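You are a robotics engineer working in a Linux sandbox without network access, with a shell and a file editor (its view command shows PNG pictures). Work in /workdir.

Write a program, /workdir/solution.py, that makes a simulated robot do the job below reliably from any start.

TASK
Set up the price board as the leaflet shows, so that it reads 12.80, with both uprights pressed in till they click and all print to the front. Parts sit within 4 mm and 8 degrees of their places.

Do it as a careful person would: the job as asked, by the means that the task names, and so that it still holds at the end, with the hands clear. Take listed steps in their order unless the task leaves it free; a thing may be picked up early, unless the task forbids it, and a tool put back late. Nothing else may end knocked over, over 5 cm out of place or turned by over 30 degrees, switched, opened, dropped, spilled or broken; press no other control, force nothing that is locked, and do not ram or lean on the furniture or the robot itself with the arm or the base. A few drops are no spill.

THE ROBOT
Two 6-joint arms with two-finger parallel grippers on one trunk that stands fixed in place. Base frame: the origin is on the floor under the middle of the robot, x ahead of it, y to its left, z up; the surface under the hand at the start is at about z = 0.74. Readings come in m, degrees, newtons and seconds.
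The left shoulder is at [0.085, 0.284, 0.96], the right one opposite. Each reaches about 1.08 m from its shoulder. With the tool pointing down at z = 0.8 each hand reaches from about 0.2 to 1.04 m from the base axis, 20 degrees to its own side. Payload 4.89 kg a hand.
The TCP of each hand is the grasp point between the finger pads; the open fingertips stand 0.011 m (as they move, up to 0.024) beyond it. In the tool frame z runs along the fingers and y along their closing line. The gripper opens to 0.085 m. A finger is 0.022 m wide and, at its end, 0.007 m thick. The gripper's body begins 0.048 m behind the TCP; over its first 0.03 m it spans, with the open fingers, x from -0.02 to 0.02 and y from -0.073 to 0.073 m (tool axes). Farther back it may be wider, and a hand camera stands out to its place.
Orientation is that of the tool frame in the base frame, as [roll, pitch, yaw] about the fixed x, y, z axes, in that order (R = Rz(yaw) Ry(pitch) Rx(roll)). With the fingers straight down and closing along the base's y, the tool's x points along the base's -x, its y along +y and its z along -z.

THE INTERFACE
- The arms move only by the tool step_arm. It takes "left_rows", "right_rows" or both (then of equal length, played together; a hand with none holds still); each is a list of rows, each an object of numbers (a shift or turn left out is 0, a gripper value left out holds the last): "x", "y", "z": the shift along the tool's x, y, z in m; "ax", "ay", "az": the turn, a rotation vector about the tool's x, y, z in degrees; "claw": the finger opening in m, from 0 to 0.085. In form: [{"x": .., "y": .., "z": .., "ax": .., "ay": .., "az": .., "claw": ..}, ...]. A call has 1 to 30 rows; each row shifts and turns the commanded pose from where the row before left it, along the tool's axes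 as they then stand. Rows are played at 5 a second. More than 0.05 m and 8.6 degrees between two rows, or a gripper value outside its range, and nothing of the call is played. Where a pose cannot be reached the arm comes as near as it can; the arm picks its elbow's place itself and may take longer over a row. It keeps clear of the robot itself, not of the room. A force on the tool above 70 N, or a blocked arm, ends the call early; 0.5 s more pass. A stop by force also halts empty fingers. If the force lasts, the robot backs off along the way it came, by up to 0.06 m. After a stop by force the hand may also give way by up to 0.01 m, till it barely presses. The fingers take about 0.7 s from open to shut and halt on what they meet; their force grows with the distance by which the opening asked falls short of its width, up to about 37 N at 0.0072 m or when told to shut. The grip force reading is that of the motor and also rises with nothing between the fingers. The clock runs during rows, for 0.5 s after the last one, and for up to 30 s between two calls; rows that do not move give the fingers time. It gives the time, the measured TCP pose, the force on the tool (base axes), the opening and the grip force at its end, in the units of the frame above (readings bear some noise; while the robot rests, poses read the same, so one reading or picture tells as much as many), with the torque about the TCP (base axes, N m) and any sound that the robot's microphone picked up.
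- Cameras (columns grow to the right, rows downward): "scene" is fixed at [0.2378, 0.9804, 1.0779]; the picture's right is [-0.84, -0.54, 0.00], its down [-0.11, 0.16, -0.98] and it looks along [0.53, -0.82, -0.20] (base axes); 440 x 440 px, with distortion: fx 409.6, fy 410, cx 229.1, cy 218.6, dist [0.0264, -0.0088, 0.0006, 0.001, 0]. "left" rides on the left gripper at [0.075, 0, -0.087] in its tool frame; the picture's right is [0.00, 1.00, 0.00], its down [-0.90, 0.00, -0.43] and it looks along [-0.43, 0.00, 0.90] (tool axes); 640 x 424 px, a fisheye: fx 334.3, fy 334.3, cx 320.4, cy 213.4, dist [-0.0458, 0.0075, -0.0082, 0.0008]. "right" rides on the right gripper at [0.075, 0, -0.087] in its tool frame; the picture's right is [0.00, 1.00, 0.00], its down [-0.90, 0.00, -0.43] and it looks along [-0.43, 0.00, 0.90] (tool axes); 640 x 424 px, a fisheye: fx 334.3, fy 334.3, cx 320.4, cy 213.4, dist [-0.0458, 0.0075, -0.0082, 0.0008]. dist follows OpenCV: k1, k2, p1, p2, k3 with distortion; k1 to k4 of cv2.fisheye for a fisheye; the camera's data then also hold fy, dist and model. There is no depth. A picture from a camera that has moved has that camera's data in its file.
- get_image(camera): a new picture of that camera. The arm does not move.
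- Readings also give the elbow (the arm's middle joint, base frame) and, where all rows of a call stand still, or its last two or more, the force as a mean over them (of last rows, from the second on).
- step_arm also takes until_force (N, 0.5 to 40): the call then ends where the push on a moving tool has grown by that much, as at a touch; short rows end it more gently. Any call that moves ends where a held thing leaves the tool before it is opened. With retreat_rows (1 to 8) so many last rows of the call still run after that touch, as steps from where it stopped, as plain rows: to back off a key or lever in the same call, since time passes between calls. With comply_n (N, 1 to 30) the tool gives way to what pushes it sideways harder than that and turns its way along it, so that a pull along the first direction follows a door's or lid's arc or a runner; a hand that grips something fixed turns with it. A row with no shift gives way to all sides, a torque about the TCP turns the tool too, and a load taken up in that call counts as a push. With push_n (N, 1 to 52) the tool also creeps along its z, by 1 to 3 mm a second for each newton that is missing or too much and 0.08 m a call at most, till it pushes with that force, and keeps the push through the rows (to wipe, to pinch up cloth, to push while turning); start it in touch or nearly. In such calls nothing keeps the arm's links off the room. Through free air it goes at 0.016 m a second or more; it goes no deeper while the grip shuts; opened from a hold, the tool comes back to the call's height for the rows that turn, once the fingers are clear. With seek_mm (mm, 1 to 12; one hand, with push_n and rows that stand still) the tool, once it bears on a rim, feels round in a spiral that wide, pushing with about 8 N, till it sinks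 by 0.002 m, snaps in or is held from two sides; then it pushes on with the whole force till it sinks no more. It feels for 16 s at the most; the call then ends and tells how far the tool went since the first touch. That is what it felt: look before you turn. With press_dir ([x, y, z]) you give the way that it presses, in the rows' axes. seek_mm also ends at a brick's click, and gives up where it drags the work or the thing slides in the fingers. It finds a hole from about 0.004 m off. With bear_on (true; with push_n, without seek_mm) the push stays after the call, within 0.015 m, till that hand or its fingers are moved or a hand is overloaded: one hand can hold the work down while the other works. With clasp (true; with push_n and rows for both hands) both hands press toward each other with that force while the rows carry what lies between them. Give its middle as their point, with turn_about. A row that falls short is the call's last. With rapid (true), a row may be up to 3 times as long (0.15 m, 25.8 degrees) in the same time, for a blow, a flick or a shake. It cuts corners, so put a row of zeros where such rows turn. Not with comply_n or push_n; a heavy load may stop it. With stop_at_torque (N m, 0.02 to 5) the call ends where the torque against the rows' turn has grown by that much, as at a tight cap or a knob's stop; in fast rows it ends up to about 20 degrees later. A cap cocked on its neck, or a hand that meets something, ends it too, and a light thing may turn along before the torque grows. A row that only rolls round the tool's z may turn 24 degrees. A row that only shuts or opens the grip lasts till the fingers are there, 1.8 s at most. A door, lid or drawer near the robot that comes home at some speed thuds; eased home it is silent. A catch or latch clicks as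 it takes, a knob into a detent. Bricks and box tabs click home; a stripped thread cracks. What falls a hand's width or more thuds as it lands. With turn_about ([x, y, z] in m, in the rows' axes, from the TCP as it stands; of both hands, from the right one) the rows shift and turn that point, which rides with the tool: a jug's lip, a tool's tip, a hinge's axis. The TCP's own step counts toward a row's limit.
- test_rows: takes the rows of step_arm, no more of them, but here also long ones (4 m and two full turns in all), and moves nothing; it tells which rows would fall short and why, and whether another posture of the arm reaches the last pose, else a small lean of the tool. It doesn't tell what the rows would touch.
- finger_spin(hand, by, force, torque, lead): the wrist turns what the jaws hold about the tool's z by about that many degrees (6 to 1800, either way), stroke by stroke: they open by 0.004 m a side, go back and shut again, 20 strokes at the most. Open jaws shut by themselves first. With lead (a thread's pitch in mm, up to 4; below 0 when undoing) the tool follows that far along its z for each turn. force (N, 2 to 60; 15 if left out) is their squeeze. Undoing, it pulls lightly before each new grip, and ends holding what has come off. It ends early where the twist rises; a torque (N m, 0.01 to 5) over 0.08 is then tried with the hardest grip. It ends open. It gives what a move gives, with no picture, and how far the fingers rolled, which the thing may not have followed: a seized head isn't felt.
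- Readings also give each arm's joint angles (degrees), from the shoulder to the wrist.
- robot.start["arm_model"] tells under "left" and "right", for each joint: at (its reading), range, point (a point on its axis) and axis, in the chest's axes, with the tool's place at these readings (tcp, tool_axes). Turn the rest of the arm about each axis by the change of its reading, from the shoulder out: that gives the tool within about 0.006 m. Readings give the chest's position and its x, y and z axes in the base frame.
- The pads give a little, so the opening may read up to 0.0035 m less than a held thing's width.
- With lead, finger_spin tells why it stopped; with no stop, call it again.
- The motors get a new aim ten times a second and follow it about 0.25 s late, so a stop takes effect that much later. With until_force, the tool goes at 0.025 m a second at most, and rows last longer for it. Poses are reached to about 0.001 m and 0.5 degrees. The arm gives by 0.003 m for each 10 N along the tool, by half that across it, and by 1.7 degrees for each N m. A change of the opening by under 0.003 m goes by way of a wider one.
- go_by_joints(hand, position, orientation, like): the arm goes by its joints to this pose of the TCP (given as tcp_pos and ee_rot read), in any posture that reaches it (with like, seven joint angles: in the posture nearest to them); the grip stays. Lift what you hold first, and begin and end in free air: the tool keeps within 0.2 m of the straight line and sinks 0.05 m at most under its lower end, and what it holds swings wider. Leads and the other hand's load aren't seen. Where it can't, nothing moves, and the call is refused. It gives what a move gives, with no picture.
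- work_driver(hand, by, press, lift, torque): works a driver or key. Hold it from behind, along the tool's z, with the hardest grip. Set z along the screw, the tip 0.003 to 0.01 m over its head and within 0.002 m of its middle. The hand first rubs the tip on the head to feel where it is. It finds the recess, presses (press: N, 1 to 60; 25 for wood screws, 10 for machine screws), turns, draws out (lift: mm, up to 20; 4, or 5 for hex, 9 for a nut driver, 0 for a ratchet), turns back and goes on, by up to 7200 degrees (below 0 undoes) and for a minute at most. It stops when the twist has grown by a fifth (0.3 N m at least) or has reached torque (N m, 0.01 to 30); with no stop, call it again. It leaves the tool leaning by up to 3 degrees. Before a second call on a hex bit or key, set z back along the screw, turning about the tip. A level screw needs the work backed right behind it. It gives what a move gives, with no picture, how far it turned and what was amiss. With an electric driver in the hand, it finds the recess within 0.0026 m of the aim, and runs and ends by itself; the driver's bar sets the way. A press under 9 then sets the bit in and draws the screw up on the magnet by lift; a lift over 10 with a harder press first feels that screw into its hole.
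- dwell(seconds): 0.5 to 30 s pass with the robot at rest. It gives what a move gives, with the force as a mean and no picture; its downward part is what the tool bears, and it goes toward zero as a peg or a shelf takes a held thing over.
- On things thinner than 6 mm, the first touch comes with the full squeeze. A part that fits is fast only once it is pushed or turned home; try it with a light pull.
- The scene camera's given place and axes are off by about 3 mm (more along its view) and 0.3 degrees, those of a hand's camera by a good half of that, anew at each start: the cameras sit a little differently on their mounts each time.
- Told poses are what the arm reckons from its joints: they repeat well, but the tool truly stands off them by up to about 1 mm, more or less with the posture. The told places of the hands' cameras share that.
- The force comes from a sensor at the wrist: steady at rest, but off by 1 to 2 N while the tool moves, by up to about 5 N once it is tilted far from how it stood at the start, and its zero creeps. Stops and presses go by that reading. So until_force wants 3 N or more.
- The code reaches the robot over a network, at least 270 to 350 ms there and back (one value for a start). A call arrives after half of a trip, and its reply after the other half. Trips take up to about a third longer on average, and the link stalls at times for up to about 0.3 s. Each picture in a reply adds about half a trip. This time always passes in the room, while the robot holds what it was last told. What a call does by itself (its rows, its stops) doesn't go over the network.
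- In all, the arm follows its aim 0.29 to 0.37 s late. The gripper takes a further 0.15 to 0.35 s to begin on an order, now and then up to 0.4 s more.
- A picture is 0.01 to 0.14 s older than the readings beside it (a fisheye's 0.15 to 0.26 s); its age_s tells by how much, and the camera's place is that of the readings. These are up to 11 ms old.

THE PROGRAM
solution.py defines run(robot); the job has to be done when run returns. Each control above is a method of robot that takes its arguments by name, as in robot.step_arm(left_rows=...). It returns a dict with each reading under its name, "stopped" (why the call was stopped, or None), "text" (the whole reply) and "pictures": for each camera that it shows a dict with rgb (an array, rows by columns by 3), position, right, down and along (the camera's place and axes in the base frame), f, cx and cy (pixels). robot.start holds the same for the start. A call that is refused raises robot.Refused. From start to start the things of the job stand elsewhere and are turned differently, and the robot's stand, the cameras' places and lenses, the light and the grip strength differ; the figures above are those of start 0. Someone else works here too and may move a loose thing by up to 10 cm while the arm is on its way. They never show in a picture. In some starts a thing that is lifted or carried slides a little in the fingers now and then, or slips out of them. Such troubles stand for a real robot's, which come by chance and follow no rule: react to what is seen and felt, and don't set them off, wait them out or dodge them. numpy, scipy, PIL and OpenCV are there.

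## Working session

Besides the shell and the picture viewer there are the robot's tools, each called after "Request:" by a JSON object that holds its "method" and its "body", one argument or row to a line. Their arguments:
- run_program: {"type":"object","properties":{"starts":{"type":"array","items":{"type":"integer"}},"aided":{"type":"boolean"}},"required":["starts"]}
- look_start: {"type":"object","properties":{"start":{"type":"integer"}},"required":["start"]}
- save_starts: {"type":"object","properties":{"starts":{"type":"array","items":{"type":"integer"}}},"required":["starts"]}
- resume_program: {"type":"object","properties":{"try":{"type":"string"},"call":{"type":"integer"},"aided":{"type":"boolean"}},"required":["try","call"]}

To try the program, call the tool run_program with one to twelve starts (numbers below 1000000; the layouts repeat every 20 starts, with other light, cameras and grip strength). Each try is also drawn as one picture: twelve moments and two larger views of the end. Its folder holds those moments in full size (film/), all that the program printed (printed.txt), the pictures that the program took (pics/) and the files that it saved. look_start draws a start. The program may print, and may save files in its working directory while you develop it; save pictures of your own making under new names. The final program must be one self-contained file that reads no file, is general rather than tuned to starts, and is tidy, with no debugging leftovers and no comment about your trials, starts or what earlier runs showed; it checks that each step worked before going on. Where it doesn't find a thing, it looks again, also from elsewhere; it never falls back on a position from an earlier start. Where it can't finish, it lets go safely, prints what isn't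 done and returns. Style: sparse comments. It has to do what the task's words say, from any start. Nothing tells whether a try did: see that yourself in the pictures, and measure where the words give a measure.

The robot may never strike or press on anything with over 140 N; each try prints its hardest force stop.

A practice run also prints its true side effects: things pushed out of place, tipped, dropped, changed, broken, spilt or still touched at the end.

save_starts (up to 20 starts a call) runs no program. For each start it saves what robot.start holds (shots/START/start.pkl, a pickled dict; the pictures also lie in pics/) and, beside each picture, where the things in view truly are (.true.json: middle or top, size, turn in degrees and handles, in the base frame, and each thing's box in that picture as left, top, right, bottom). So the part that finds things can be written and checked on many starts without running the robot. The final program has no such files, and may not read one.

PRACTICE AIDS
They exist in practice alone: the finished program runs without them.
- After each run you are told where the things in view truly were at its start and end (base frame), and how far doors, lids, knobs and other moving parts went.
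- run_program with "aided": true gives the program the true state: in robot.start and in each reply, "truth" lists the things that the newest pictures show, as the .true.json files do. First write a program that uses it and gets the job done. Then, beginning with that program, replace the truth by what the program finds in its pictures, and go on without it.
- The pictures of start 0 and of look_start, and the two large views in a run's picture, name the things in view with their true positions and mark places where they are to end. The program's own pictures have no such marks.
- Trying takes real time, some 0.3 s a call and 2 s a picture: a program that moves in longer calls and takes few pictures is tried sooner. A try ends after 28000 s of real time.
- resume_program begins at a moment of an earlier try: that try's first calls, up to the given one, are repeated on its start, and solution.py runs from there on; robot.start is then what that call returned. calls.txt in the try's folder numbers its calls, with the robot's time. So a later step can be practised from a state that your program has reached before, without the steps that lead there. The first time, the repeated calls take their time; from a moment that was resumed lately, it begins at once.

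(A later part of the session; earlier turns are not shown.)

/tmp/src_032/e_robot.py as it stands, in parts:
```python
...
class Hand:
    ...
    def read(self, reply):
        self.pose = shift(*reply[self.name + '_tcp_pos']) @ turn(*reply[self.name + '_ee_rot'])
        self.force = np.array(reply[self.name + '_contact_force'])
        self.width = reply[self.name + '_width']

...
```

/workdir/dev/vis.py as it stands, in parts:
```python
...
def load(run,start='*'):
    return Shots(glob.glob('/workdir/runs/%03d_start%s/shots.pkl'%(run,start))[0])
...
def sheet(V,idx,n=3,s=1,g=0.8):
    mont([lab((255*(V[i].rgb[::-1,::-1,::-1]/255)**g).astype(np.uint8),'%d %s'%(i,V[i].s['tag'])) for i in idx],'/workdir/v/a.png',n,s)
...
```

```bash
cd /workdir; cat src/f_table.py; cat dev/vis.py dev/pd.py
```

```text
# ---------------------------------------------------------------- the table and what stands on it

FACING = -90.0
ALL_YAWS, RACK_YAWS = np.arange(0, 360, 3.0), np.arange(FACING - 40, FACING + 41, 2.0)
ON_TABLE = (5, 5, 0.3, 0.05, 0.05, 2)
CAMERA_PLAY = (0.7, 0.15)
WRIST_RADIUS = 0.062
RACK_TOP, RAIL_LANES = 8, (-108, -7)


class Thing:
    """Something whose pose is kept relative to what carries it: a rack, the base, a hand, or None."""

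    def __init__(self, name, shape, carrier=None, offset=None):
        self.name, self.shape, self.carrier, self.offset = name, shape, carrier, offset
        self.lost = self.fallen = False
        self.marks = list(MARKS.get(shape, ()))
        self.sightings = None
        self.surveyed = None
        self.misses, self.pushed_from = [], []

    @property
    def pose(self):
        return self.offset if self.carrier is None else self.carrier.pose @ self.offset

    @pose.setter
    def pose(self, pose):
        self.offset = pose if self.carrier is None else inv(self.carrier.pose) @ pose

    def pass_to(self, carrier):
        pose, self.carrier = self.pose, carrier
        self.pose = pose

    def lose(self):
        self.pass_to(None)
        self.lost = True

    def prints(self):
        return [] if self.shape in MARKS else self.marks

    def credit(self, body, views):
        """How well a body that was fitted to these views stands for this part; 0 if it doesn't."""
        scores = [likeness(mark, view, body.pose) for mark in self.prints() for view in views if self.sightings is None]
        shown = max((score for score in scores if score is not None), default=0.4)
        sure = body.match >= 0.42 and shown > 0.3 and body.seen >= (6 if shown > 0.6 else 15)
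        return body.seen * body.match * (0.5 + shown) * sure


class Table:
    """Where things are, as last seen, and how to get about between them."""

    def __init__(self, rig):
        self.rig = rig
        self.z = 0.74
        self.edge = None
        self.doubts = []
        self.frame = []
        self.rng = np.random.default_rng(0)
        self.base, self.rail = Thing('base', BASE), Thing('top rail', RAIL)
        self.figure_rack, self.frame_rack = Thing('figure rack', FIGURE_RACK), Thing('frame rack', FRAME_RACK)
        self.tiles = [Thing('figure tile', TILE, self.figure_rack, at(*place, 10)) for place in RACK_PLACES[:6]]
        self.star = Thing('star', STAR, self.figure_rack, at(*RACK_PLACES[7], 10))
        self.unit = Thing('unit tile', UNIT, self.figure_rack, at(*RACK_PLACES[8], 10))
        self.uprights = [Thing('upright', UPRIGHT, self.frame_rack, at(x, 107, 10)) for x in (-50, 50)]
        self.name_panel = Thing('name panel', NAME_PANEL, self.frame_rack, at(0, 30, 8))
        self.offer_panel = Thing('offer panel', OFFER_PANEL, self.frame_rack, at(0, -45, 8))
        self.things = [self.base, self.figure_rack, self.frame_rack, self.rail, self.star, self.unit, self.name_panel,
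                       self.offer_panel] + self.tiles + self.uprights
        self.patterns = {self.base: (BASE_PATTERN, ALL_YAWS, 0.5), self.rail: (RAIL_PATTERN, ALL_YAWS[:60], 0.5),
                         self.frame_rack: (FRAME_RACK_PATTERN, RACK_YAWS, 0.4),
                         self.figure_rack: (FIGURE_RACK_PATTERN, RACK_YAWS, 0.3)}

    def on(self, carrier):
        return [t for t in self.things if t.carrier is carrier]

    def known(self):
        return [t for t in self.things
                if not t.lost and t.offset is not None and getattr(t.carrier, 'offset', True) is not None]

    def solids(self, but=()):
        return [(t.pose, t.shape) for t in self.known() if t not in but]

    def obstacles(self, but=()):
        """The solids, and what is kept clear of without being measured."""
        left, right = self.figure_rack.pose, self.frame_rack.pose
        return self.solids(but) + self.doubts + [(left, LEAFLET_ZONE), (left, FIGURE_RIM), (right, FRAME_RIM)]

    def middle(self):
        """The spot between the racks where the board is built."""
        y = (self.figure_rack.pose[1, 3] + self.frame_rack.pose[1, 3]) / 2
        return np.array([max(self.edge + 0.15, 0.66), y, self.z])

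    def holds(self, points):
        """Which points are over the part of the table that the hands can work on."""
        x, y = points[..., 0], points[..., 1]
        return (x > self.edge - 0.01) & (x < 1.2) & (np.abs(y - self.middle()[1]) < 0.62)

    def survey(self):
        rig = self.rig
        views = [rig.look(hand, rig.robot.start['pictures'][hand.name]) for hand in rig.hands]
        for eye_x, aim_x, eye_y, aim_y in ((0.42, 0.76, 0.3, 0.25), (0.66, 1.05, 0.2, 0.12), (0.52, 0.7, 0.2, 0.0),
                                           (0.64, 1.0, 0.45, 0.5)):
            goals = {hand: rig.viewpoint(hand, (eye_x, hand.side * eye_y, 1.16), (aim_x, hand.side * aim_y, self.z))
                     for hand in rig.hands}
            rig.move({hand: [shift(z=max(1.04 - hand.aim[2, 3], 0)) @ hand.aim, goal] for hand, goal in goals.items()})
            views += [rig.look(hand) for hand in rig.hands]
            if len(views) >= 6 and all(self.find(t, views) for t in (self.base, self.frame_rack, self.figure_rack)):
                self.edge = self.find_edge(views)
                if self.find(self.rail, views):
                    return
        raise Trouble('not every part was found')

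    def find_edge(self, views):
        """The x of the table's front edge, between the racks."""
        racks = np.array([self.figure_rack.pose[:3, 3], self.frame_rack.pose[:3, 3]])
        sure = racks[:, 0].min() - 0.14
        xs, ys = np.arange(sure - 0.2, sure + 0.03, 0.002), racks[:, 1].mean() + np.linspace(-0.25, 0.25, 26)
        pale = colour_at(views, self.z, 'pale', np.stack(np.meshgrid(xs, ys, [self.z], indexing='ij'), -1)[:, :, 0])
        share = (pale > 0.5).mean(1)
        rise = share[8:] - share[:-8]
        if rise.max() < 0.3:
            return sure
        return min(sure, xs[4:-4][rise > 0.9 * rise.max()].max())

    def load(self, thing):
        """The parts that are seen as one with a thing: all that stand in a rack, or the frame on the base."""
        return self.frame if thing is self.base else self.on(thing)

    def laden(self, thing):
        shape = Shape().add(thing.shape, (0, 0, 0))
        for part in self.load(thing):
            shape.add(part.shape, part.offset[:3, 3] / MM)
        return shape

    def measure(self, views, bodies, camera_play=CAMERA_PLAY, rounds=3):
        """Fits the bodies of a {thing: body} dict; whatever else is known may hide them. Nothing is stored."""
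        rest = self.solids(but=[part for thing in bodies for part in (thing, *self.load(thing))])
        views = [copy.copy(view) for view in views]
        for view in views:
            view.screens = view.screens + rest
        fit(views, list(bodies.values()), camera_play if len(views) > 1 else (0, 0), rounds)
        return views

    def steady_base(self):
        """The base for a fit in which little of it shows: held near where it was last seen from above."""
        return Body(self.laden(self.base), self.base.surveyed, (0.8, 0.8, 0.3, 0.1, 0.1, 0.3), reach=4)

    def floor(self, thing, pose):
        on_rack = thing is self.rail and np.all(np.abs(apply(inv(self.frame_rack.pose), pose[:3, 3])[:2]) < 0.14)
        return self.z + RACK_TOP * MM * on_rack

    def find(self, thing, views, near=None):
        """Searches the pictures for something that lies on the table."""
        pattern, yaws, least = self.patterns[thing]
        best, found = 0.0, None
        for score, pose in search(views, self.z, pattern, yaws, near, count=4 if thing is self.rail else 1):
            stray = thing is self.rail and (pose[0, 3] < self.edge
                                            or BASE.distance(apply(inv(self.base.pose), pose[:3, 3])) < 0.005)
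            if score > 0.3 * least and not stray:
                pose[2, 3] = self.floor(thing, pose)
                body = Body(self.laden(thing), pose, ON_TABLE, reach=10)
                self.measure(views, {thing: body})
                if body.match > (0.38 if score > least else 0.62) and score + body.match > best:
                    best, found = score + body.match, body.pose
        if found is not None:
            thing.pose = thing.surveyed = found
        return found is not None

    def confirm(self, thing, views):
        """Refines the pose of something that lies on the table, if it is still where it was."""
        pivot = inv(thing.pose) @ shift(*apply(thing.pose, thing.shape.middle))
        body = Body(self.laden(thing), thing.pose, ON_TABLE, pivot)
        self.measure(views, {thing: body})
        if body.match > 0.55 and body.seen >= 15:
            thing.pose = thing.surveyed = body.pose
            return True
        return False

    def overlook(self, hand, point, bearings=(0,), height=0.36):
        """A picture of this point from above, or None if the hand can't get there."""
        for back, bearing in itertools.product((0.18, 0.3, 0.42), bearings):
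            eye = point + turn(z=bearing)[:3, :3] @ (-back, 0, height)
            if self.visit(hand, self.rig.viewpoint(hand, eye, point, bearing)):
                return self.rig.look(hand)
        return None

    def locate(self, thing, hand):
        """Looks for the thing round where it was last seen, then from other sides and farther off."""
        views = []
        for bearing, height in ((0, 0.36), (-35, 0.36), (35, 0.36), (0, 0.46)):
            views += filter(None, [self.overlook(hand, thing.pose[:3, 3], (bearing, 0), height)])
            if views and self.find(thing, views, thing.pose[:3, 3] if len(views) < 3 else None):
                return
        raise Trouble(f'the {thing.name} was not found again')

    def room(self, hand, pose, width=None, but=(), arms=True, sagging=False):
        """How far the gripper, its load and the wrist are from the table, the things and the other arm."""
        load, other = self.on(hand), self.rig.other(hand)
        moving = [(pose, gripper_shape(max(hand.width, hand.claw) if width is None else width))]
        moving += [(pose @ t.offset, t.shape) for t in load if t not in but]
        moving += [(shift(z=-sag(pose, T, shape)) @ T, shape) for T, shape in moving[1:] if sagging]
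        solids = self.obstacles(but=load + list(but)) + [(other.pose, gripper_shape(other.width))] * arms
        points, wrist = np.vstack([apply(T, shape.skin) for T, shape in moving]), hand.wrist(pose)
        gaps = [points[:, 2].min() - self.z] + [gap(*a, *b) for a in moving for b in solids]
        from_wrist = [wrist[:, 2].min() - self.z] + [shape.distance(apply(inv(T), wrist)).min() for T, shape in solids]
        if arms:
            other_wrist = other.wrist(other.pose)
            from_wrist += [cdist(points, other_wrist).min(), cdist(wrist, other_wrist).min() - WRIST_RADIUS - 0.02]
        return min(min(gaps), min(from_wrist) - WRIST_RADIUS)

    def passable(self, hand, poses, need, **options):
        """Whether the hand gets along these poses with this much room."""
        start = (poses[0] is hand.aim or hand.reaches(poses[0])) and self.room(hand, poses[0], **options) >= need
        way = start and hand.follow(poses, 0.03)
        return bool(way) and all(self.room(hand, T, **options) >= need for T in way)

    def route(self, hand, goal):
        """The lowest clear way to the goal: up, across and down, else a detour. None if there is none."""
        if not hand.reaches(goal) or self.room(hand, goal) < 0.001:
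            return None
        tight = min(0.008, self.room(hand, hand.aim), self.room(hand, goal)) - 0.002
        low = min(hand.aim[2, 3], goal[2, 3])
        heights = np.arange(low, max(low + 0.1, 1.26), 0.04)
        for ample, lean, height, flip in lattice((True, False), (0, 0.8), heights, (False, True)):
            first, last = (shift(*max(height - T[2, 3], 0) * np.array([-lean * (T[0, 3] > 0.85), 0, 1])) @ T
                           for T in (hand.aim, goal))
            across = [first] + [shift(*(first[:3, 3] + last[:3, 3]) / 2) @ DOWN] * flip + [last]
            legs = [hand.follow(poses, 0.035) for poses in ([hand.aim, first], across, [last, goal])]
            wide = 0.028 if ample else 0.012
            if all(legs) and all(self.room(hand, T, sagging=ample) >= wide for T in across + legs[1]) \
                    and all(self.room(hand, T) >= tight for T in legs[0] + legs[2]):
                return across + [goal]
        return self.detour(hand, goal)

    def detour(self, hand, goal):
        """Grows random clear ways from the hand and from the goal till two of them can be joined."""
        trees = [[([T], self.room(hand, T))] for T in (hand.aim, goal)]
        for lap in range(400):
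            tree, others = trees[lap % 2], trees[1 - lap % 2]
            way, room = tree[-1 - min(int(self.rng.exponential(3)), len(tree) - 1)]
            size = self.rng.choice((0.15, 0.4, 1))
            step = shift(*size * self.rng.normal((-0.02, 0, 0.04), 0.06)) @ way[-1]
            step = step @ twist(size * self.rng.normal((0, 0, -0.03, 0, 0, 0), (0, 0, 0.02, 0.25, 0.25, 0.6)))
            roomy = min(self.room(hand, step), 0.02) if hand.reaches(step) else -1
            need = min(room, 0.015)
            if roomy < need or step[2, 3] > 1.3 or not self.passable(hand, [way[-1], step], need - 0.002):
                continue
            tree.append((way + [step], roomy))
            costs = [np.dot(apart(step, rest[-1]), (1, 0.003)) - 10 * min(room, 0.02) for rest, room in others]
            rest, room = others[np.argmin(costs)]
            if min(room, roomy) > 0.012 and self.passable(hand, [step, rest[-1]], 0.012):
                return ((rest + [step] + way[::-1]) if lap % 2 else (way + [step] + rest[::-1]))[1:]
        return None

    def drive(self, hand, way):
        """Tells whether the hand got to the end of the way. It backs off if it was stopped."""
        if not way:
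            return False
        if self.rig.go(hand, *way) or apart(hand.pose, way[-1])[0] > 0.012:
            self.rig.go(hand, at(z=50) @ hand.aim)
            return False
        return True

    def visit(self, hand, goal):
        """Takes the hand to the goal if it can get there; the other hand makes way if it is empty."""
        other = self.rig.other(hand)
        if not hand.reaches(goal) or self.room(hand, goal, arms=False) < 0.001:
            return False
        way = self.route(hand, goal)
        if not (way or other.holds or self.parked(other)) and self.drive(other, self.route(other, self.parking(other))):
            way = self.route(hand, goal)
        return self.drive(hand, way)

    def travel(self, hand, goal, claw=None):
        if claw is not None:
            hand.claw = claw
        if not self.visit(hand, goal):
            raise Trouble(f'no clear way for the {hand.name} hand')

    def arrange(self, goals):
        """Takes both hands, open, to these poses; the one whose way is clear goes first."""
        for hand in sorted(goals, key=lambda hand: self.route(hand, goals[hand]) is None):
            self.travel(hand, goals[hand], OPEN)

    def parking(self, hand):
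        return shift(0.5, self.middle()[1] + 0.42 * hand.side, 1.1) @ DOWN

    def parked(self, hand):
        return apart(hand.aim, self.parking(hand))[0] < 0.02

    def park(self, hand):
        if not self.parked(hand):
            self.travel(hand, self.parking(hand))
import sys,pickle,json,glob,os
sys.path.insert(0,'/workdir/dev')
from mont import mont,lab
for _f in sorted(glob.glob('/workdir/src/*.py')): exec(compile(open(_f).read(),_f,'exec'))
np.set_printoptions(precision=2,suppress=True,linewidth=170)
MOUNT0=shift(0.075,0,-0.0878); MOUNT0[:3,:3]=np.array([[0,1,0],[-0.9027,0,-0.4302],[-0.4302,0,0.9027]]).T
def mkview(p,width=0.085):
    T=camera_pose(p); tool=T@inv(MOUNT0)
    if 'read' in p:
        h=min(['left','right'],key=lambda h:np.linalg.norm(p['read'][h+'_tcp_pos']-tool[:3,3])); width=p['read'][h+'_width']
    return View(p,screens=[(tool,gripper_shape(width))])
def draw(view,bodies,s=2,crop=None,g=0.7,flip=True,dots=True):
    im=(255*(view.rgb[:,:,::-1]/255)**g).astype(np.uint8); im=cv2.resize(im,None,fx=s,fy=s,interpolation=cv2.INTER_CUBIC)
    solids=[(b.pose,b.shape) for b in bodies]; al=[]
    for b in bodies:
        if not len(b.shape.edges): continue
        t=Trace(view,b,solids,3)
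        if not t.size: continue
        f,w=t.peaks(1.0); al.append(t.uv)
        for uv,n,ff,ww in zip(t.uv,t.normal,f,w):
            d=np.array([n[1],-n[0]])*2
            P=lambda q:tuple(np.round(((q+0.5)*s-0.5)*16).astype(int))
            cv2.line(im,P(uv-d),P(uv+d),(0,255,0) if abs(ff)<1 and ww>0.3 else (255,0,255),1,cv2.LINE_AA,4)
    if crop is True and al:
        al=np.vstack(al); crop=[max(0,al[:,0].min()-15),max(0,al[:,1].min()-15),al[:,0].max()+15,al[:,1].max()+15]
    if crop is not None and crop is not True: im=im[int(crop[1]*s):int(crop[3]*s),int(crop[0]*s):int(crop[2]*s)]
    return np.ascontiguousarray(im[::-1,::-1]) if flip and view.fisheye else im
def truth(s):
    th={}
    for c in ['scene','left','right']:
        for t in json.load(open(f'/workdir/shots/{s%20}/pics/000_{c}.true.json'))['things']:
            th[(t['name'],tuple(t['centre']))]=t
    out={}
    for k,t in th.items(): out.setdefault(k[0],[]).append(t)
    return out
def tpose(t): return planar(t['centre'][0],t['centre'][1],t['yaw'],t['foot_top_z'][0])
def ortho(view,T,ur,vr,res=0.25,g=0.7,step=10):
    U,V=np.meshgrid(np.arange(ur[0],ur[1],res),np.arange(vr[1],vr[0],-res))
    im=view.sample(view.project(apply(T,np.stack([U,V,0*U],-1)*MM)))[:,:,::-1]
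    im=np.ascontiguousarray((255*np.clip(im/255,0,1)**g).astype(np.uint8))
    for u in np.arange(np.ceil(ur[0]/step),ur[1]/step)*step:
        x=int(round((u-ur[0])/res)); cv2.line(im,(x,0),(x,8),(0,255,0)); cv2.putText(im,'%d'%u,(x-10,20),0,0.35,(0,255,0))
    for v in np.arange(np.ceil(vr[0]/step),vr[1]/step)*step:
        y=int(round((vr[1]-v)/res)); cv2.line(im,(0,y),(8,y),(0,255,0)); cv2.putText(im,'%d'%v,(10,y+4),0,0.35,(0,255,0))
    return im
from scipy.optimize import least_squares
def fitdims(build,D,free,groups,laps=3,extra=[],cam=(1.0,0.15),tie=True):
    """groups: list of (views, pose). Fits dims, poses and cameras."""
    D=dict(D); groups=[[v,T] for v,T in groups]
    for lap in range(laps):
        sh=build(D); obs=[]
        for gi,g in enumerate(groups):
            b=Body(sh,g[1],(3,3,0.01,0.01,0.01,1),reach=8 if lap==0 else 2); 
            for v in g[0]:
                if not hasattr(v,'p0'): v.p0=v.pose
                v.pose=v.p0 if lap==0 else v.pose
            fit(g[0],[b],cam); g[1]=b.pose
            for v in g[0]:
                t=Trace(v,b,[(b.pose,sh)],4)
                if not t.size: continue
                f,w=t.peaks(2.0 if lap==0 else 1.2); obs.append((gi,v,t,f,w))
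        def un(x):
            d=dict(D); d.update(zip(free,x[:len(free)])); return d
        n=len(free)
        def res(x):
            s=build(un(x)); r=[]
            for k,(gi,v,t,f,w) in enumerate(obs):
                P=s.edges[t.edge,0]*(1-t.along[:,None])+s.edges[t.edge,1]*t.along[:,None]
                c=x[n+6*k:n+6*k+6]; Tc=v.pose@twist(c*np.repeat([MM,DEG],3))
                r.append(np.sqrt(w)*(((v.project(apply(groups[gi][1],P),Tc)-t.uv)*t.normal).sum(1)-f))
                r.append(0.3*untwist(inv(v.p0)@Tc)/np.repeat([cam[0]*MM,cam[1]*DEG],3))
            return np.concatenate(r+[(x[:n]-[D[k] for k in free])*0.05])
        x=least_squares(res,np.r_[[D[k] for k in free],np.zeros(6*len(obs))],loss='soft_l1',f_scale=0.3,max_nfev=15).x
        D=un(x)
        for k,o in enumerate(obs): o[1].pose=o[1].pose@twist(x[n+6*k:n+6*k+6]*np.repeat([MM,DEG],3))
        r=res(x); print('lap',lap,'med',np.median(np.abs(r[r!=0])).round(3))
    print({k:round(float(D[k]),2) for k in free})
    return D,groups
def load(run,start='*'):
    return Shots(glob.glob('/workdir/runs/%03d_start%s/shots.pkl'%(run,start))[0])
class Shots:
    def __init__(z,f): z.S=pickle.load(open(f,'rb'))
    def __len__(z): return len(z.S)
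    def __getitem__(z,i):
        if isinstance(i,slice): return [z[k] for k in range(len(z.S))[i]]
        s=z.S[i]
        v=View(dict(rgb=s['rgb'],f=s['focal'][0],fy=s['focal'][1],cx=s['centre'][0],cy=s['centre'][1],dist=s['dist'],model='fisheye'),s['pose'],[(T,gripper_shape(w)) for T,w in s['tools'].values()])
        v.s=s; v.tool=s['tools'][s['hand']][0]; v.width=s['tools'][s['hand']][1]; v.no=i; return v
def sheet(V,idx,n=3,s=1,g=0.8):
    mont([lab((255*(V[i].rgb[::-1,::-1,::-1]/255)**g).astype(np.uint8),'%d %s'%(i,V[i].s['tag'])) for i in idx],'/workdir/v/a.png',n,s)
def tags(V): print(' '.join('%d%s:%s'%(i,v.s['hand'][0],v.s['tag'].replace(' ','_')) for i,v in enumerate(V) if i==0 or v.s['tag']!=V[i-1].s['tag']))
def restore(run,start,i,V=None,C=None):
    """A table as it was known at shot i."""
    V=V or load(run,start); s=V[i].s
    C=C or pickle.load(open('/workdir/runs/%03d_start%d/cases.pkl'%(run,start),'rb'))
    class R: pass
    r=R(); r.start=pickle.load(open(f'/workdir/shots/{start%20}/start.pkl','rb'))
    rig=Rig(r); t=Table(rig); t.edge=s['edge']
    for h in rig.hands: h.pose,h.width=s['tools'][h.name]; h.aim=h.pose; h.claw=min(h.width,OPEN); h.joints=s['joints'][h.name]
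    for x,(n,p,c),ms in zip(t.things,s['things'],C['marks']):
        x.name=n; x.carrier=None; x.offset=p if p is not None else np.eye(4); x.lost=p is None; x.marks=list(MARKS.get(x.shape,())) or [Mark(*m) for m in ms]
    by={x.name:x for x in t.things[:3]}; by.update({h.name:h for h in rig.hands})
    for x,(n,p,c) in zip(t.things,s['things']):
        x.pass_to(by.get(c))
        if c in ('left','right'): by[c].holds=by[c].width
    t.base.surveyed=t.base.pose
    for x,seat in zip(t.uprights+[t.rail],[(SOCKET_X,SOCKET_Y,SEAT),(-SOCKET_X,SOCKET_Y,SEAT),(0,SOCKET_Y,UPRIGHT_TOP-16)]):
        if x.carrier is t.base and not x.lost and s['tag'].split(' ',1)[-1]!=x.name: x.offset=at(*seat); t.frame.append(x)
    return rig,t,V
# pin_down again on recorded falls: pd.py "[(run,start),..]" names
exec(open('/workdir/dev/vis.py').read())
import time
for run,st in eval(sys.argv[1]):
  C=pickle.load(open('/workdir/runs/%03d_start%d/cases.pkl'%(run,st),'rb')); last=None; V=None
  for c in C['cases']:
    if not c['tries'] or len(sys.argv)>2 and not any(k in c['name'] for k in sys.argv[2].split(',')): continue
    V=V or load(run,st)
    nos,poses,old=c['tries'][0]; rig,t,_=restore(run,st,nos[0],V,C); p=t.things[c['index']]; p.lost=True; f=Fitter(t)
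    mid=apply(old,p.shape.middle)
    if last is not None and np.linalg.norm(mid-last)<0.002: continue
    last=mid
    f.finder.before=[V[k] for k in c['before']]; f.finder.vacated=(c['vacated'],p.shape)
    probes=[Probe(v,t.solids()) for v in V[c['first']:c['first']+4]]
    region=region_scorer(probes,[change_map(a,b,t.z,f.finder.vacated) for a,b in zip(probes,f.finder.before)],p.shape)
    b0=Body(p.shape,old,(2,)*6,shift(*p.shape.middle),reach=4); t.measure([V[k] for k in nos],{p:b0})
    t0=time.process_time(); b,vs=f.finder.pin_down(p,[V[k] for k in nos],region,poses,[c['vacated']]+c['likely'])
    print(run,st,nos[0],p.name,'%.2f/%d'%(b.match,b.seen),'was %.2f/%d'%(b0.match,b0.seen),(apply(b.pose,p.shape.middle)/MM).round(1),b.pose[2,:3],'moved',((apply(b.pose,p.shape.middle)-mid)/MM).round(1),old[2,:3],'%.0fs'%(time.process_time()-t0),flush=True)
```

```bash
cd /workdir; cat lg.sh ev.sh; grep -n -i "rail" runs/034_start214/printed.txt | head -60 | cut -c1-220
```

```text
#!/bin/sh
# usage: lg.sh run start from to
grep -v '^ *$' /workdir/runs/$1_start$2/printed.txt | sed 's/stops so far: [0-9]*, the hardest at [0-9]* N *|* *//' | grep -v '!! \[\[' | awk -v a=${3:-0} -v b=${4:-99999} '($1+0>=a && $1+0<=b) || $1+0==0' | sed -E 's/ +/ /g; s/\[ /[/g; s/np.float64//g' | cut -c1-${5:-170}
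#!/bin/sh
# events only
for d in /workdir/runs/$1_start*; do s=${d##*start}; echo "== $s"; /workdir/lg.sh $1 $s | grep -v -E 'heard: snap|bring -5 True|close True|PART|^ ?[0-9]+ base' | awk '!/ sight/ || /MOVED/' | head -${2:-30}; done
128:1506 PART top rail call 521
326:2729 TROUBLE the top rail is not fitted: it did not go in
327:2729 FAILED top rail
328:Stopped: the top rail is not fitted: it did not go in
334:Not in place: top rail, star
```

```bash
cd /workdir; sed -n 1,283p src/b_shapes.py | grep -n -i -A14 "^RAIL\|^MARKS\|def turnings" | head -120; cat dev/dbg.py | head -120
```

```text
274:MARKS = {UPRIGHT: [Mark(face_points((10 * k, 0, 162), (0, 8.5, 48)), np.array((k, 0, 0))) for k in (-1, 1)],
275-         RAIL: [recess((0, 0, 22), (28.6, 6.5, 0), (0, 0, 22), (42, 14, 0), UP)]
276-         + [recess((SOCKET_X * k, 0, 0), (22, 16, 0), (104 * k, 0, 0), (30, 10, 0), -UP) for k in (-1, 1)]}
277-
278-
279:def turnings(shape):
280-    """The ways in which a part may be turned with the same outline."""
281-    ways = {UPRIGHT: [turn(), turn(x=180)], RAIL: [turn(x=a) for a in (0, 90, 180, 270)], STAR: [turn(), turn(z=180)]}
282-    return [shift(*shape.middle) @ way @ shift(*-shape.middle)
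283-            for way in ways.get(shape, [turn(), turn(x=180), turn(y=180), turn(z=180)])]

import pickle, time as _time, traceback
np.set_printoptions(precision=1,suppress=True,linewidth=200)
SHOTS=[]; CASES=[]; G={}
def log(*a): print('%4d'%G['rig'].reply['time'] if 'rig' in G else '',*a)
def d6(A,B): return untwist(inv(A)@B)/np.repeat([MM,DEG],3)
def wrapm(cls,name):
    def deco(f):
        old=getattr(cls,name); setattr(cls,name,lambda self,*a,**k:f(old,self,*a,**k))
    return deco
@wrapm(Table,'__init__')
def _(old,self,rig): old(self,rig); G['rig']=rig; G['table']=self
@wrapm(Rig,'look')
def _(old,self,hand,*a,**k):
    v=old(self,hand,*a,**k); t=G['table']; v.no=len(SHOTS)
    for th in self.reply.get('truth',{}).get('things',[]) if isinstance(self.reply.get('truth'),dict) else self.reply.get('truth',[]): G.setdefault('truth',{}).setdefault(th['name'],[]).append((len(SHOTS),th))
    SHOTS.append(dict(hand=hand.name,rgb=v.rgb.astype(np.uint8),focal=v.focal,centre=v.centre,dist=v.dist,pose=v.pose.copy(),mend=hand.mend.copy(),
       tools={h.name:(h.pose.copy(),h.width) for h in self.hands},joints={h.name:self.reply[h.name+'_joint angles'] for h in self.hands},t=self.reply['time'],tag=G.get('tag',''),edge=t.edge,
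       things=[(x.name,x.pose if x in t.known() else None,getattr(x.carrier,'name',None)) for x in t.things]))
    return v
@wrapm(Rig,'take')
def _(old,self,reply):
    old(self,reply)
    ex=[l.split('; the commanded')[0] for l in reply['text'].split('\n') if not l.startswith(('left','right','chest','time','truth')) and l.strip() and 'as much as was asked' not in l and 'stops so far' not in l and 'picture' not in l.lower()]
    if reply.get('stopped'): G['stop']=(reply['stopped'][:60],[(h.pose.copy(),h.force) for h in self.hands])
    if ex: log('!!',' | '.join(ex)[:160],[(h.pose[:3,3]/MM).round().tolist()+[round(h.width/MM,1)] for h in self.hands])
_print=print
def print(*a,**k):
    import sys
    if a and a[0] in ('Stopped:','The hands are not clear:') and not isinstance(a[1],Trouble): _print(traceback.format_exc()[-900:])
    _print(*a,**k)
def _tinit(self,*a): Exception.__init__(self,*a); log('TROUBLE',*a)
Trouble.__init__=_tinit
@wrapm(Table,'measure')
def _(old,self,views,bodies,*a,**k):
    r=old(self,views,bodies,*a,**k); G.setdefault('meas',[]).append((bodies,[getattr(v,'no',-1) for v in views])); return r
def meas():
    if not G['meas']: return ''
    bs,nos=max(G['meas'],key=lambda m:list(m[0].values())[-1].seen*list(m[0].values())[-1].match)
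    return '#%s '%nos[0]+' '.join('%s %.2f/%d'%(t.name[:2],b.match,b.seen) for t,b in bs.items())
def f1(v): return '['+' '.join('%.1f'%x for x in np.ravel(v))+']'
@wrapm(Thing,'credit')
def _(old,self,body,views):
    G['like']=max([G.get('like',-1)]+[s for s in [likeness(m,v,body.pose) for m in self.marks for v in views] if s is not None]); return old(self,body,views)
@wrapm(Fitter,'sight')
def _(old,self,job,*a,**k):
    G['meas']=[]; G['like']=-1; p=job.part.pose; G['tag']='sight '+job.part.name; r=old(self,job,*a,**k)
    m=d6(p,job.part.pose)
    log('  sight' if r else '  NOSIGHT',meas(),'L%.2f'%G['like'],'MOVED '+f1(m) if np.abs(m).max()>2 else '','at',f1(d6(self.seat(job),job.part.pose))); return r
@wrapm(Fitter,'watch')
def _(old,self,job,hand,*a):
    r=old(self,job,hand,*a)
    if not r: log('  NOWATCH')
    return r
@wrapm(Handler,'sight_held')
def _(old,self,part):
    G['meas']=[]; G['like']=-1; p=part.pose; G['tag']='held '+part.name; old(self,part); log('  held',meas(),'L%.2f'%G['like'],f1(d6(p,part.pose)))
@wrapm(Fitter,'bring')
def _(old,self,job,h,f):
    r=old(self,job,h,f)
    if r or h<0: log('  bring',h,bool(r),f1(d6(self.seat(job),job.part.pose)))
    return r
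@wrapm(Fitter,'fit_part')
def _(old,self,job):
    G['tag']='ref '+job.part.name; G['job']=job; log('PART',job.part.name,'call',G['calls']); save_state(job); old(self,job)
@wrapm(Fitter,'press')
def _(old,self,job,hand): log('  PRESS',self.offset(job)); old(self,job,hand)
@wrapm(Fitter,'misplaced')
def _(old,self,jobs):
    G['meas']=[]; G['tag']='final'; r=old(self,jobs); bs=G['meas'][-1][0]; log('final',' '.join('%s %.2f/%.1f'%(j.part.name[:2],bs[j.part].match,apart(bs[j.part].pose,self.seat(j))[0]/MM) for j in jobs if j.part in bs)); return r
@wrapm(Handler,'close_on')
def _(old,self,hand,part,grip):
    G['tag']='take '+part.name; G['stop']=None; r=old(self,hand,part,grip); g=grip.pose
    if not r and G['stop']: log('  stop',G['stop'][0],f1(d6(part.pose@g,G['stop'][1][hand.side<0][0])),[f1(x[1]) for x in G['stop'][1]])
    log('  close',r,hand.name,'w %.1f/%.1f'%(hand.width/MM,grip.width/MM),'feels'*int(grip.feels),'c','xyz'[np.abs(g[:3,1]).argmax()],'d',f1(g[:3,2]),f1(g[:3,3]/MM),'world',f1(hand.pose[:3,2]),'off',f1(d6(part.pose@g,hand.pose)[:3]) if r else ''); return r
@wrapm(Handler,'meet')
def _(old,self,part,visits):
    t0=_time.process_time(); r=old(self,part,visits); log('  meet',len(visits),r,[(h.pose[:3,3]/MM,h.pose[:3,2]) for h in self.rig.hands],'%.0fs'%(_time.process_time()-t0)); return r
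@wrapm(Handler,'recognise')
def _(old,self,part):
    if part.sightings is None: return []
    sc=[[likeness(m,v,p@w) for m in part.marks for v,p in part.sightings] for w in turnings(part.shape)]
    r=old(self,part); log('  recognise',len(r),[[round(float(s),2) for s in row if s is not None] for row in sc]); return r
@wrapm(Finder,'seek')
def _(old,self,part,*a):
    G['tag']='seek '+part.name; case=dict(name=part.name,index=self.table.things.index(part),first=len(SHOTS),before=[v.no for v in self.before],vacated=self.vacated[0],likely=list(a[0]) if a else [],marks=[(m.points,m.normal,m.shades) for m in part.marks],tries=[])
    CASES.append(case); t0=_time.process_time(); old(self,part,*a); case['pose']=part.pose
    log('  found',apply(part.pose,part.shape.middle)/MM,'up',part.pose[2,:3].round(2).tolist(),'%.0fs'%(_time.process_time()-t0))
@wrapm(Finder,'pin_down')
def _(old,self,part,views,region,poses,likely):
    G['meas']=[]; r=old(self,part,views,region,poses,likely); CASES[-1]['tries'].append(([v.no for v in views],poses,r[0].pose)); log('  pin',meas(),'region %.2f %.2f'%(region(poses[:1])[0],region(r[0].pose[None])[0]),apply(r[0].pose,part.shape.middle)/MM); return r
@wrapm(Handler,'nudge')
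def _(old,self,part):
    log('  NUDGE'); og=self.rig.go
    def go(h,*r,**k):
        a=h.aim; x=og(h,*r,**k)
        if k.get('until_force'): log('   push',h.name,f1(h.pose[:3,2]),'asked',f1((r[0]-a)[:3,3]/MM),'went',f1((h.pose-a)[:3,3]/MM),'z %.1f'%((h.pose[2,3]+h.pose[2,2]*tip_depth(0))/MM),f1(h.force),bool(x))
        return x
    self.rig.go=go
    try: old(self,part)
    finally: del self.rig.go
@wrapm(BaseMover,'step')
def _(old,self): log('base',flat(self.base.pose)*[1000,1000,1]); old(self)
def dump(): pickle.dump(SHOTS,open('shots.pkl','wb')); pickle.dump(dict(cases=CASES,states=G.get('states'),truth=G.get('truth'),marks=[[(m.points,m.normal,m.shades) for m in t.marks] for t in G['table'].things]),open('cases.pkl','wb'))
class Counter:
    def __init__(s,r): s._r=r; G['calls']=0
    def __getattr__(s,n):
        v=getattr(s._r,n)
        if n in ('step_arm','get_image','dwell','go_by_joints','test_rows'):
            def f(*a,**k): G['calls']+=1; return v(*a,**k)
            return f
        return v
def save_state(job):
    t=G['table']
    G.setdefault('states',{})[G['calls']]=dict(job=t.things.index(job.part),edge=t.edge,
      things=[(x.name,x.pose,t.things.index(x.carrier) if x.carrier else None,[(m.points,m.normal,m.shades) for m in x.marks]) for x in t.things],
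      hands=[{k:v for k,v in h.__dict__.items()} for h in t.rig.hands])
def load_state(robot,run,call):
    S=pickle.load(open('/workdir/runs/%s/cases.pkl'%run,'rb'))['states'][call]
    rig=Rig.__new__(Rig); rig.robot=robot; rig.reply=dict(robot.start,time=robot.start.get('time',0)); rig.clicked=False; rig.hands=[]
```

```bash
cd /workdir; ./lg.sh 034 214 1500 1800 200 | head -70; sed -n 236,278p src/b_shapes.py
```

```text
1506 pin #200 of 0.96/157 region 1.44 1.44 [667.3 89. 757. ]
1506 found [667.3 89. 757. ] up [0.0, -1.0, -0.02] 21s
1506 recognise 2 [[0.02, 0.0, 0.06], [], [0.23, 0.25, 0.23], []]
1506 NUDGE
1506 TROUBLE the offer panel lies where it cannot be gripped
1506 TROUBLE the offer panel is not fitted: the offer panel lies where it cannot be gripped
1506 FAILED offer panel
1506 PART top rail call 521
1567 close True right w 24.1/24.0 c y d [0.0 0.0 -1.0] [0.0 0.0 28.0] world [0.0 -0.0 -1.0] off [-0.1 0.0 1.1]
1573 !! heard: thud [[559.0, 139.0, 1038.0, 85.3], [544.0, -221.0, 1056.0, 27.9]]
1573 DROP at [543.7 -221.3 1056.3]
1575 TROUBLE a part slipped out of the right hand
1613 pin #212 to 0.93/178 region 0.49 0.29 [530.9 -222.9 758.6]
1613 found [530.9 -222.9 758.6] up [-0.0, 0.0, 1.0] 19s
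1639 close True right w 24.1/24.0 c y d [0.0 0.0 -1.0] [0.0 0.0 35.0] world [0.0 0.0 -1.0] off [-0.5 0.4 -0.3]
1641 TROUBLE a part slipped out of the right hand
1642 !! stopped in row 1 (right hand): the held thing left the tool [[501.0, 506.0, 1100.0, 85.3], [532.0, -222.0, 825.0, 0.0]]
1679 pin #220 to 0.69/141 region 0.00 0.00 [544.1 -223.6 759.6]
1706 pin #223 to 0.22/39 region 3.07 0.52 [837.6 334.4 1033.5]
1726 pin #226 to 0.28/16 region -0.00 0.00 [1132.8 617.1 790.7]
1740 pin #228 to 0.59/33 region 0.00 0.00 [1093.3 660.2 820.9]
1764 pin #230 to 0.24/39 region -3.09 -1.28 [705.9 115.5 979.4]
1764 found [544.1 -223.6 759.6] up [-0.01, -0.1, 1.0] 57s
1791 close True right w 24.1/24.0 c y d [0.0 0.0 -1.0] [0.0 0.0 28.0] world [0.1 -0.0 -1.0] off [-0.1 1.3 0.1]
Stopped: the top rail is not fitted: it did not go in
Not in place: top rail, star
def arc(x, z, radius_x, radius_z, first=0, last=360):
    return [(x + radius_x * np.cos(a), z + radius_z * np.sin(a)) for a in np.linspace(first, last, 24) * DEG]


STROKES = {'0': [arc(0, 42, 11, 17.5)],
           '1': [[(-7, 52), (3, 59), (3, 25)]],
           '2': [arc(0, 50, 10, 9.5, 165, -30) + [(-10, 26), (11, 26)]],
           '4': [[(6, 25), (6, 59), (-11, 35), (13, 35)]],
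           '7': [[(-11, 58), (11, 58), (-3, 25)]],
           '8': [arc(0, 51, 9.5, 8.5), arc(0, 34.5, 11, 10)]}

BASE, FIGURE_RACK, FRAME_RACK, LEAFLET_ZONE = base_shape(), figure_rack_shape(), frame_rack_shape(), leaflet_zone()
TILE, UNIT = plate_shape(40, 66, YELLOWER), plate_shape(40, 66, ANY)
NAME_PANEL, OFFER_PANEL = plate_shape(214, 74, ANY), plate_shape(214, 40, REDDER)
UPRIGHT, RAIL, STAR = upright_shape(), rail_shape(), star_shape()
FIGURE_RIM, FRAME_RIM = rim_shape(220, 280), rim_shape(280, 290)


@dataclasses.dataclass
class Mark:
    """Print or a recess that tells which way a part is turned: points on a face, and their log colours.
    A shiny groove has no colours of its own; it shows as a streak."""
    points: np.ndarray
    normal: np.ndarray
    shades: np.ndarray = None


def face_points(middle, size):
    return np.array(lattice(*[np.linspace(*span(m, s), 1 + int(s / 1.2)) for m, s in zip(middle, size)])) * MM


def recess(middle, size, patch_middle, patch_size, normal):
    """A dark hollow, looked for in a patch that lies well inside the face."""
    points = face_points(patch_middle, patch_size)
    inside = np.all(np.abs(points / MM - middle) <= np.divide(size, 2) + 0.01, axis=1)
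    return Mark(points, normal, np.outer(inside, [-0.3] * 3))


MARKS = {UPRIGHT: [Mark(face_points((10 * k, 0, 162), (0, 8.5, 48)), np.array((k, 0, 0))) for k in (-1, 1)],
         RAIL: [recess((0, 0, 22), (28.6, 6.5, 0), (0, 0, 22), (42, 14, 0), UP)]
         + [recess((SOCKET_X * k, 0, 0), (22, 16, 0), (104 * k, 0, 0), (30, 10, 0), -UP) for k in (-1, 1)]}
```

```bash
cd /workdir; ./lg.sh 034 214 1791 1900 200 | head -24; tail -22 runs/034_start214/printed.txt | cut -c1-200; echo; ./lg.sh 034 203 1000 99999 180 | grep -n -i -A60 "PART name" | head -90
```

```text
1791 close True right w 24.1/24.0 c y d [0.0 0.0 -1.0] [0.0 0.0 28.0] world [0.1 -0.0 -1.0] off [-0.1 1.3 0.1]
1801 sight #234 ba 0.85/143 to 0.83/80 L0.00 at [-0.1 -0.8 61.4 -0.1 0.6 0.1]
1806 sight #236 ba 0.83/150 to 0.84/83 L0.00 at [-0.2 0.2 27.3 0.5 0.2 0.1]
1811 bring 5 True [0.3 0.1 16.2 0.1 -0.0 -0.3]
1811 sight #238 ba 0.80/137 to 0.86/84 L0.00 at [0.3 0.5 16.1 0.0 -0.1 -0.2]
1820 sight #240 ba 0.82/151 to 0.85/83 L0.00 at [-0.1 -0.8 61.4 -0.0 0.0 -0.3]
1825 sight #242 ba 0.81/159 to 0.86/89 L0.00 at [0.1 -0.8 27.6 -0.2 -0.1 0.2]
1831 bring 5 True [0.4 0.5 16.0 0.6 -0.0 0.1]
1831 sight #244 ba 0.79/151 to 0.83/83 L0.00 at [0.3 0.6 16.1 0.8 -0.0 0.0]
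1839 sight #246 ba 0.82/142 to 0.86/82 L0.00 at [0.3 -1.3 60.9 -0.6 0.0 0.1]
1844 sight #248 ba 0.78/147 to 0.86/90 L0.00 at [0.2 -0.3 28.4 0.2 -0.0 0.1]
1850 bring 5 True [-0.1 0.6 16.0 0.2 -0.0 0.1]
1850 sight #250 ba 0.79/143 to 0.86/87 L0.00 at [-0.2 0.6 16.4 0.3 -0.1 0.0]
1858 sight #252 ba 0.83/144 to 0.86/86 L0.00 at [0.3 -0.9 60.3 0.3 -0.1 0.1]
1863 sight #254 ba 0.82/149 to 0.87/86 L0.00 at [-0.4 0.1 28.1 0.5 -0.1 0.1]
1869 bring 5 True [0.4 0.6 15.9 0.0 0.1 0.1]
1869 sight #256 ba 0.77/135 to 0.86/83 L0.00 at [0.3 1.0 16.1 0.1 -0.1 0.0]
1878 sight #258 ba 0.84/156 to 0.86/85 L0.00 at [-0.0 -0.7 61.4 0.6 -0.3 -0.0]
1883 sight #260 ba 0.80/159 to 0.84/87 L0.00 at [0.0 0.6 27.4 0.4 0.0 -0.0]
1888 bring 5 True [0.3 0.4 16.2 0.0 0.0 0.5]
1888 sight #262 ba 0.74/142 to 0.87/87 L0.00 at [0.1 0.5 16.1 0.0 -0.1 0.5]
1897 sight #264 ba 0.82/143 to 0.86/82 L0.00 at [-0.4 -0.8 60.6 -0.2 -0.0 0.5]
Stopped: the top rail is not fitted: it did not go in
Not in place: top rail, star
                                                                                                    
                                                                                                    
                                                                                                    
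                                                                                                    
                                                                                                    
                                                                                                    
                                                                                                    
                                                                                                    
                                                                                                    
                                                                                                    
                                                                                                    
                                                                                                    
                                                                                                    
                                                                                                    
                                                                                                    
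                                                                                                    
                                                                                                    
                                                                                                    
                                                                                                    
                                                                                                    
                                                                                                    
```

```bash
cd /workdir; grep -v '^ *$' runs/034_start214/printed.txt | tail -12 | cut -c1-200; echo; ./lg.sh 034 203 | grep -n -A70 "PART name" | cut -c1-190 | head -90
```

```text
2724   bring 5 True [-0.1 0.5 15.7 -0.0 0.0 -0.1]
2724   sight #506 ba 0.83/163 to 0.85/90 L0.00  at [0.1 0.5 15.9 -0.2 -0.1 -0.0]
2729 TROUBLE the top rail is not fitted: it did not go in
2729 FAILED top rail
Stopped: the top rail is not fitted: it did not go in
2729 TROUBLE no clear way for the right hand
2729 TROUBLE no clear way for the right hand
2729 TROUBLE no clear way for the right hand
2729 TROUBLE no clear way for the right hand
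2736 TROUBLE no clear way for the right hand
Not in place: top rail, star
2758 cpu 1002

82: 863 PART name panel call 347
83- 895 close True right w 4.1/4.0 c y d [-0.3 0.0 -1.0] [1.9 0.0 67.8] world [-0.0 0.3 -1.0] off [-0.1 -0.1 1.1]
84- 902 !! heard: thud [[651.0, 68.0, 1037.0, 85.3], [843.0, -245.0, 1098.0, 8.1]]
85- 902 DROP at [843.1 -244.9 1097.5]
86- 903 TROUBLE a part slipped out of the right hand
87- 958 pin #138 na 0.78/180 region 1.05 1.03 [875.1 -272.2 761.9]
88- 958 found [875.1 -272.2 761.9] up [0.0, 0.96, 0.28] 44s
89- 958 recognise 0 [[], [0.87, 0.87, 0.91], [], [0.13, 0.07, 0.08]]
90- 958 NUDGE
91- 996 push right [-0.0 -0.0 -1.0] asked [0.0 0.0 -50.0] went [-1.2 0.0 -50.3] z 753.7 [-0.9 1.2 0.4] False
92- 998 push right [-0.0 -0.0 -1.0] asked [-2.9 21.8 0.0] went [-4.5 21.6 -0.0] z 754.0 [-0.8 -1.2 0.1] False
93-1050 pin #145 na 0.78/181 region 1.09 1.08 [872.5 -252. 761.9]
94-1050 found [872.5 -252. 761.9] up [0.0, -0.96, 0.28] 42s
95-1050 recognise 0 [[0.12, 0.06, 0.08], [], [0.86, 0.88, 0.91], []]
96-1050 NUDGE
97-1089 push right [-0.0 -0.0 -1.0] asked [0.0 0.0 -50.0] went [-1.0 -0.2 -50.4] z 753.5 [-1.0 0.4 0.0] False
98-1093 push right [-0.0 -0.0 -1.0] asked [7.0 -51.5 0.0] went [6.0 -51.5 -0.4] z 753.5 [-0.9 0.9 0.2] False
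99-1146 pin #152 na 0.78/177 region 0.92 0.92 [879.5 -301.7 761.9]
100-1146 found [879.5 -301.7 761.9] up [-0.0, -0.96, -0.28] 44s
101-1146 recognise 0 [[0.87, 0.88, 0.92], [], [0.13, 0.07, 0.08], []]
102-1146 NUDGE
103-1184 push right [0.0 0.0 -1.0] asked [0.0 0.0 -50.0] went [-1.0 -0.1 -47.9] z 755.9 [-1.2 1.1 0.0] False
104-1188 push right [0.0 0.0 -1.0] asked [-7.0 51.5 0.0] went [-7.8 50.6 2.3] z 756.1 [-0.9 0.3 0.2] False
105-1241 pin #159 na 0.77/176 region 1.12 1.08 [873.1 -253.1 761.7]
106-1241 found [873.1 -253.1 761.7] up [0.0, -0.96, 0.28] 46s
107-1241 recognise 0 [[0.12, 0.1, 0.08], [], [0.87, 0.88, 0.92], []]
108-1241 NUDGE
109-1281 push right [0.0 -0.0 -1.0] asked [0.0 0.0 -50.0] went [-0.3 -0.8 -48.2] z 755.7 [-1.5 0.7 -0.1] False
110-1284 push right [0.0 -0.0 -1.0] asked [7.1 -51.5 0.0] went [5.7 -52.2 1.8] z 755.7 [-0.9 1.1 0.3] False
111-1337 pin #166 na 0.78/176 region 0.92 0.92 [879.6 -302.9 761.8]
112-1337 found [879.6 -302.9 761.8] up [0.0, 0.96, 0.28] 44s
113-1337 recognise 0 [[], [0.87, 0.88, 0.91], [], [0.13, 0.07, 0.08]]
114-1337 NUDGE
115-1375 push right [0.0 -0.0 -1.0] asked [0.0 0.0 -50.0] went [-1.4 -0.9 -45.5] z 758.3 [-1.2 1.0 -0.3] False
116-1379 push right [0.0 -0.0 -1.0] asked [-7.0 51.5 0.0] went [-6.8 50.8 -0.2] z 758.1 [-1.2 0.3 0.0] False
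117-1433 pin #173 na 0.79/182 region 1.07 1.08 [873. -255.9 761.9]
118-1433 found [873. -255.9 761.9] up [0.0, 0.96, -0.28] 39s
119-1433 recognise 0 [[], [0.12, 0.06, 0.08], [], [0.86, 0.88, 0.92]]
120-1433 NUDGE
121-1464 push right [0.0 -0.0 -1.0] asked [0.0 0.0 -50.0] went [0.6 -0.6 -48.9] z 755.1 [-1.4 1.0 0.0] False
122-1468 push right [0.0 -0.0 -1.0] asked [7.0 -51.5 0.0] went [7.9 -51.7 0.6] z 754.6 [-1.3 1.5 0.4] False
123-1512 pin #180 na 0.78/177 region 0.90 0.90 [880. -305.8 761.8]
124-1512 found [880. -305.8 761.8] up [0.0, 0.96, -0.28] 26s
125-1512 recognise 0 [[], [0.13, 0.07, 0.08], [], [0.88, 0.88, 0.92]]
126-1512 NUDGE
127-1537 push right [-0.0 -0.0 -1.0] asked [0.0 0.0 -50.0] went [-0.5 -0.3 -47.2] z 756.5 [-1.4 0.8 0.8] False
128-1540 push right [-0.0 -0.0 -1.0] asked [-7.0 51.5 0.0] went [-6.9 50.8 2.2] z 755.9 [-1.4 0.3 0.4] False
129-1584 pin #187 na 0.78/179 region 1.06 1.07 [873.6 -256.9 761.6]
130-1584 found [873.6 -256.9 761.6] up [0.0, -0.96, 0.29] 27s
131-1584 recognise 0 [[0.12, 0.1, 0.08], [], [0.87, 0.88, 0.92], []]
132-1584 NUDGE
133-1613 push right [0.0 -0.0 -1.0] asked [0.0 0.0 -50.0] went [1.4 -0.7 -47.0] z 756.8 [-1.2 1.0 0.5] False
134-1617 push right [0.0 -0.0 -1.0] asked [7.1 -51.5 0.0] went [7.8 -51.8 2.8] z 756.6 [-0.8 1.5 0.1] False
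135-1662 pin #194 na 0.78/174 region 0.91 0.88 [880.3 -305.8 761.5]
136-1662 found [880.3 -305.8 761.5] up [0.0, -0.96, 0.29] 29s
137-1662 recognise 0 [[0.12, 0.1, 0.08], [], [0.88, 0.9, 0.92], []]
138-1662 NUDGE
139-1691 push right [0.0 -0.0 -1.0] asked [0.0 0.0 -50.0] went [-0.3 -1.1 -45.2] z 757.8 [-1.7 0.8 0.5] False
140-1695 push right [0.0 -0.0 -1.0] asked [-7.1 51.5 0.0] went [-6.6 51.1 0.5] z 758.3 [-0.6 -0.1 2.3] False
141-1741 pin #201 na 0.78/179 region 1.06 1.06 [873.5 -260.6 761.8]
142-1741 found [873.5 -260.6 761.8] up [0.0, -0.96, 0.28] 31s
143-1741 recognise 0 [[0.12, 0.06, 0.08], [], [0.86, 0.88, 0.92], []]
144-1741 NUDGE
145-1772 push right [0.0 -0.0 -1.0] asked [0.0 0.0 -50.0] went [0.1 -0.2 -49.5] z 754.4 [-1.1 1.3 0.2] False
146-1775 push right [0.0 -0.0 -1.0] asked [6.9 -51.5 0.0] went [6.9 -50.3 0.2] z 754.1 [-1.5 2.6 0.1] True
147-1777 push right [0.0 -0.0 -1.0] asked [0.2 -1.2 0.0] went [-0.3 -0.1 0.4] z 754.3 [-2.0 4.3 0.0] False
148-1823 pin #208 na 0.77/177 region 0.88 0.88 [880.5 -309.1 761.8]
149-1823 found [880.5 -309.1 761.8] up [0.0, 0.96, -0.28] 30s
150-1823 recognise 0 [[], [0.13, 0.06, 0.08], [], [0.87, 0.88, 0.92]]
151-1823 NUDGE
152-1852 push right [0.0 0.0 -1.0] asked [0.0 0.0 -50.0] went [0.6 0.3 -48.4] z 755.3 [-1.0 1.3 0.5] False
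```

```bash
cd /workdir; export OMP_NUM_THREADS=1 OPENBLAS_NUM_THREADS=1; cat > /tmp/q.py <<'E'
exec(open('/workdir/dev/vis.py').read())
V=load(34,203)
sheet(V,[166,167,168,173,174,175],3,1)
E
python /tmp/q.py; sed -n '/def frame_rack_shape/,/^$/p;/def rim_shape/,/^$/p' src/b_shapes.py; sed -n '/def gripper_shape/,/^$/p' src/b_shapes.py
```

```text
def frame_rack_shape():
    s = Shape().rect(span(0, 280), span(0, 290), 8, BLUER).solid(span(0, 276), span(0, 286), (0, 7))
    s.box(span(0, 160), span(107, 32), (8, 34), foot=False)
    for x, y in itertools.product((-70, 70), (-45, 30)):
        s.solid(span(x, 22), span(y, 16), (8, 22))
    return s

def rim_shape(width, depth):
    s = Shape()
    for k in (-1, 1):
        s.solid(span(k * (width / 2 - 2), 3), span(0, depth - 1), (0, 11))
        s.solid(span(0, width - 1), span(k * (depth / 2 - 2), 3), (0, 11))
    return s

def gripper_shape(width):
    half, tip = width / MM / 2, tip_depth(width) / MM
    s = Shape().solid((-39, 39), (-44, 44), (-250, -92)).solid((-22, 22), (-74, 74), (-100, -47))
    s.solid((38, 95), (-20, 20), (-125, -81)).solid((-56, -30), (-17, 17), (-122, -81))
    for side in (-1, 1):
        s.solid((-11.5, 11.5), (side * half, side * (half + 9)), (tip - 22, tip + 0.5))
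        s.solid((-11.5, 11.5), (side * half, side * (half + 15)), (tip - 45, tip - 12))
        s.solid((-20, 20), (side * (half * 0.6 + 1), side * (half + 36)), (-50, tip - 36))
    return s
```

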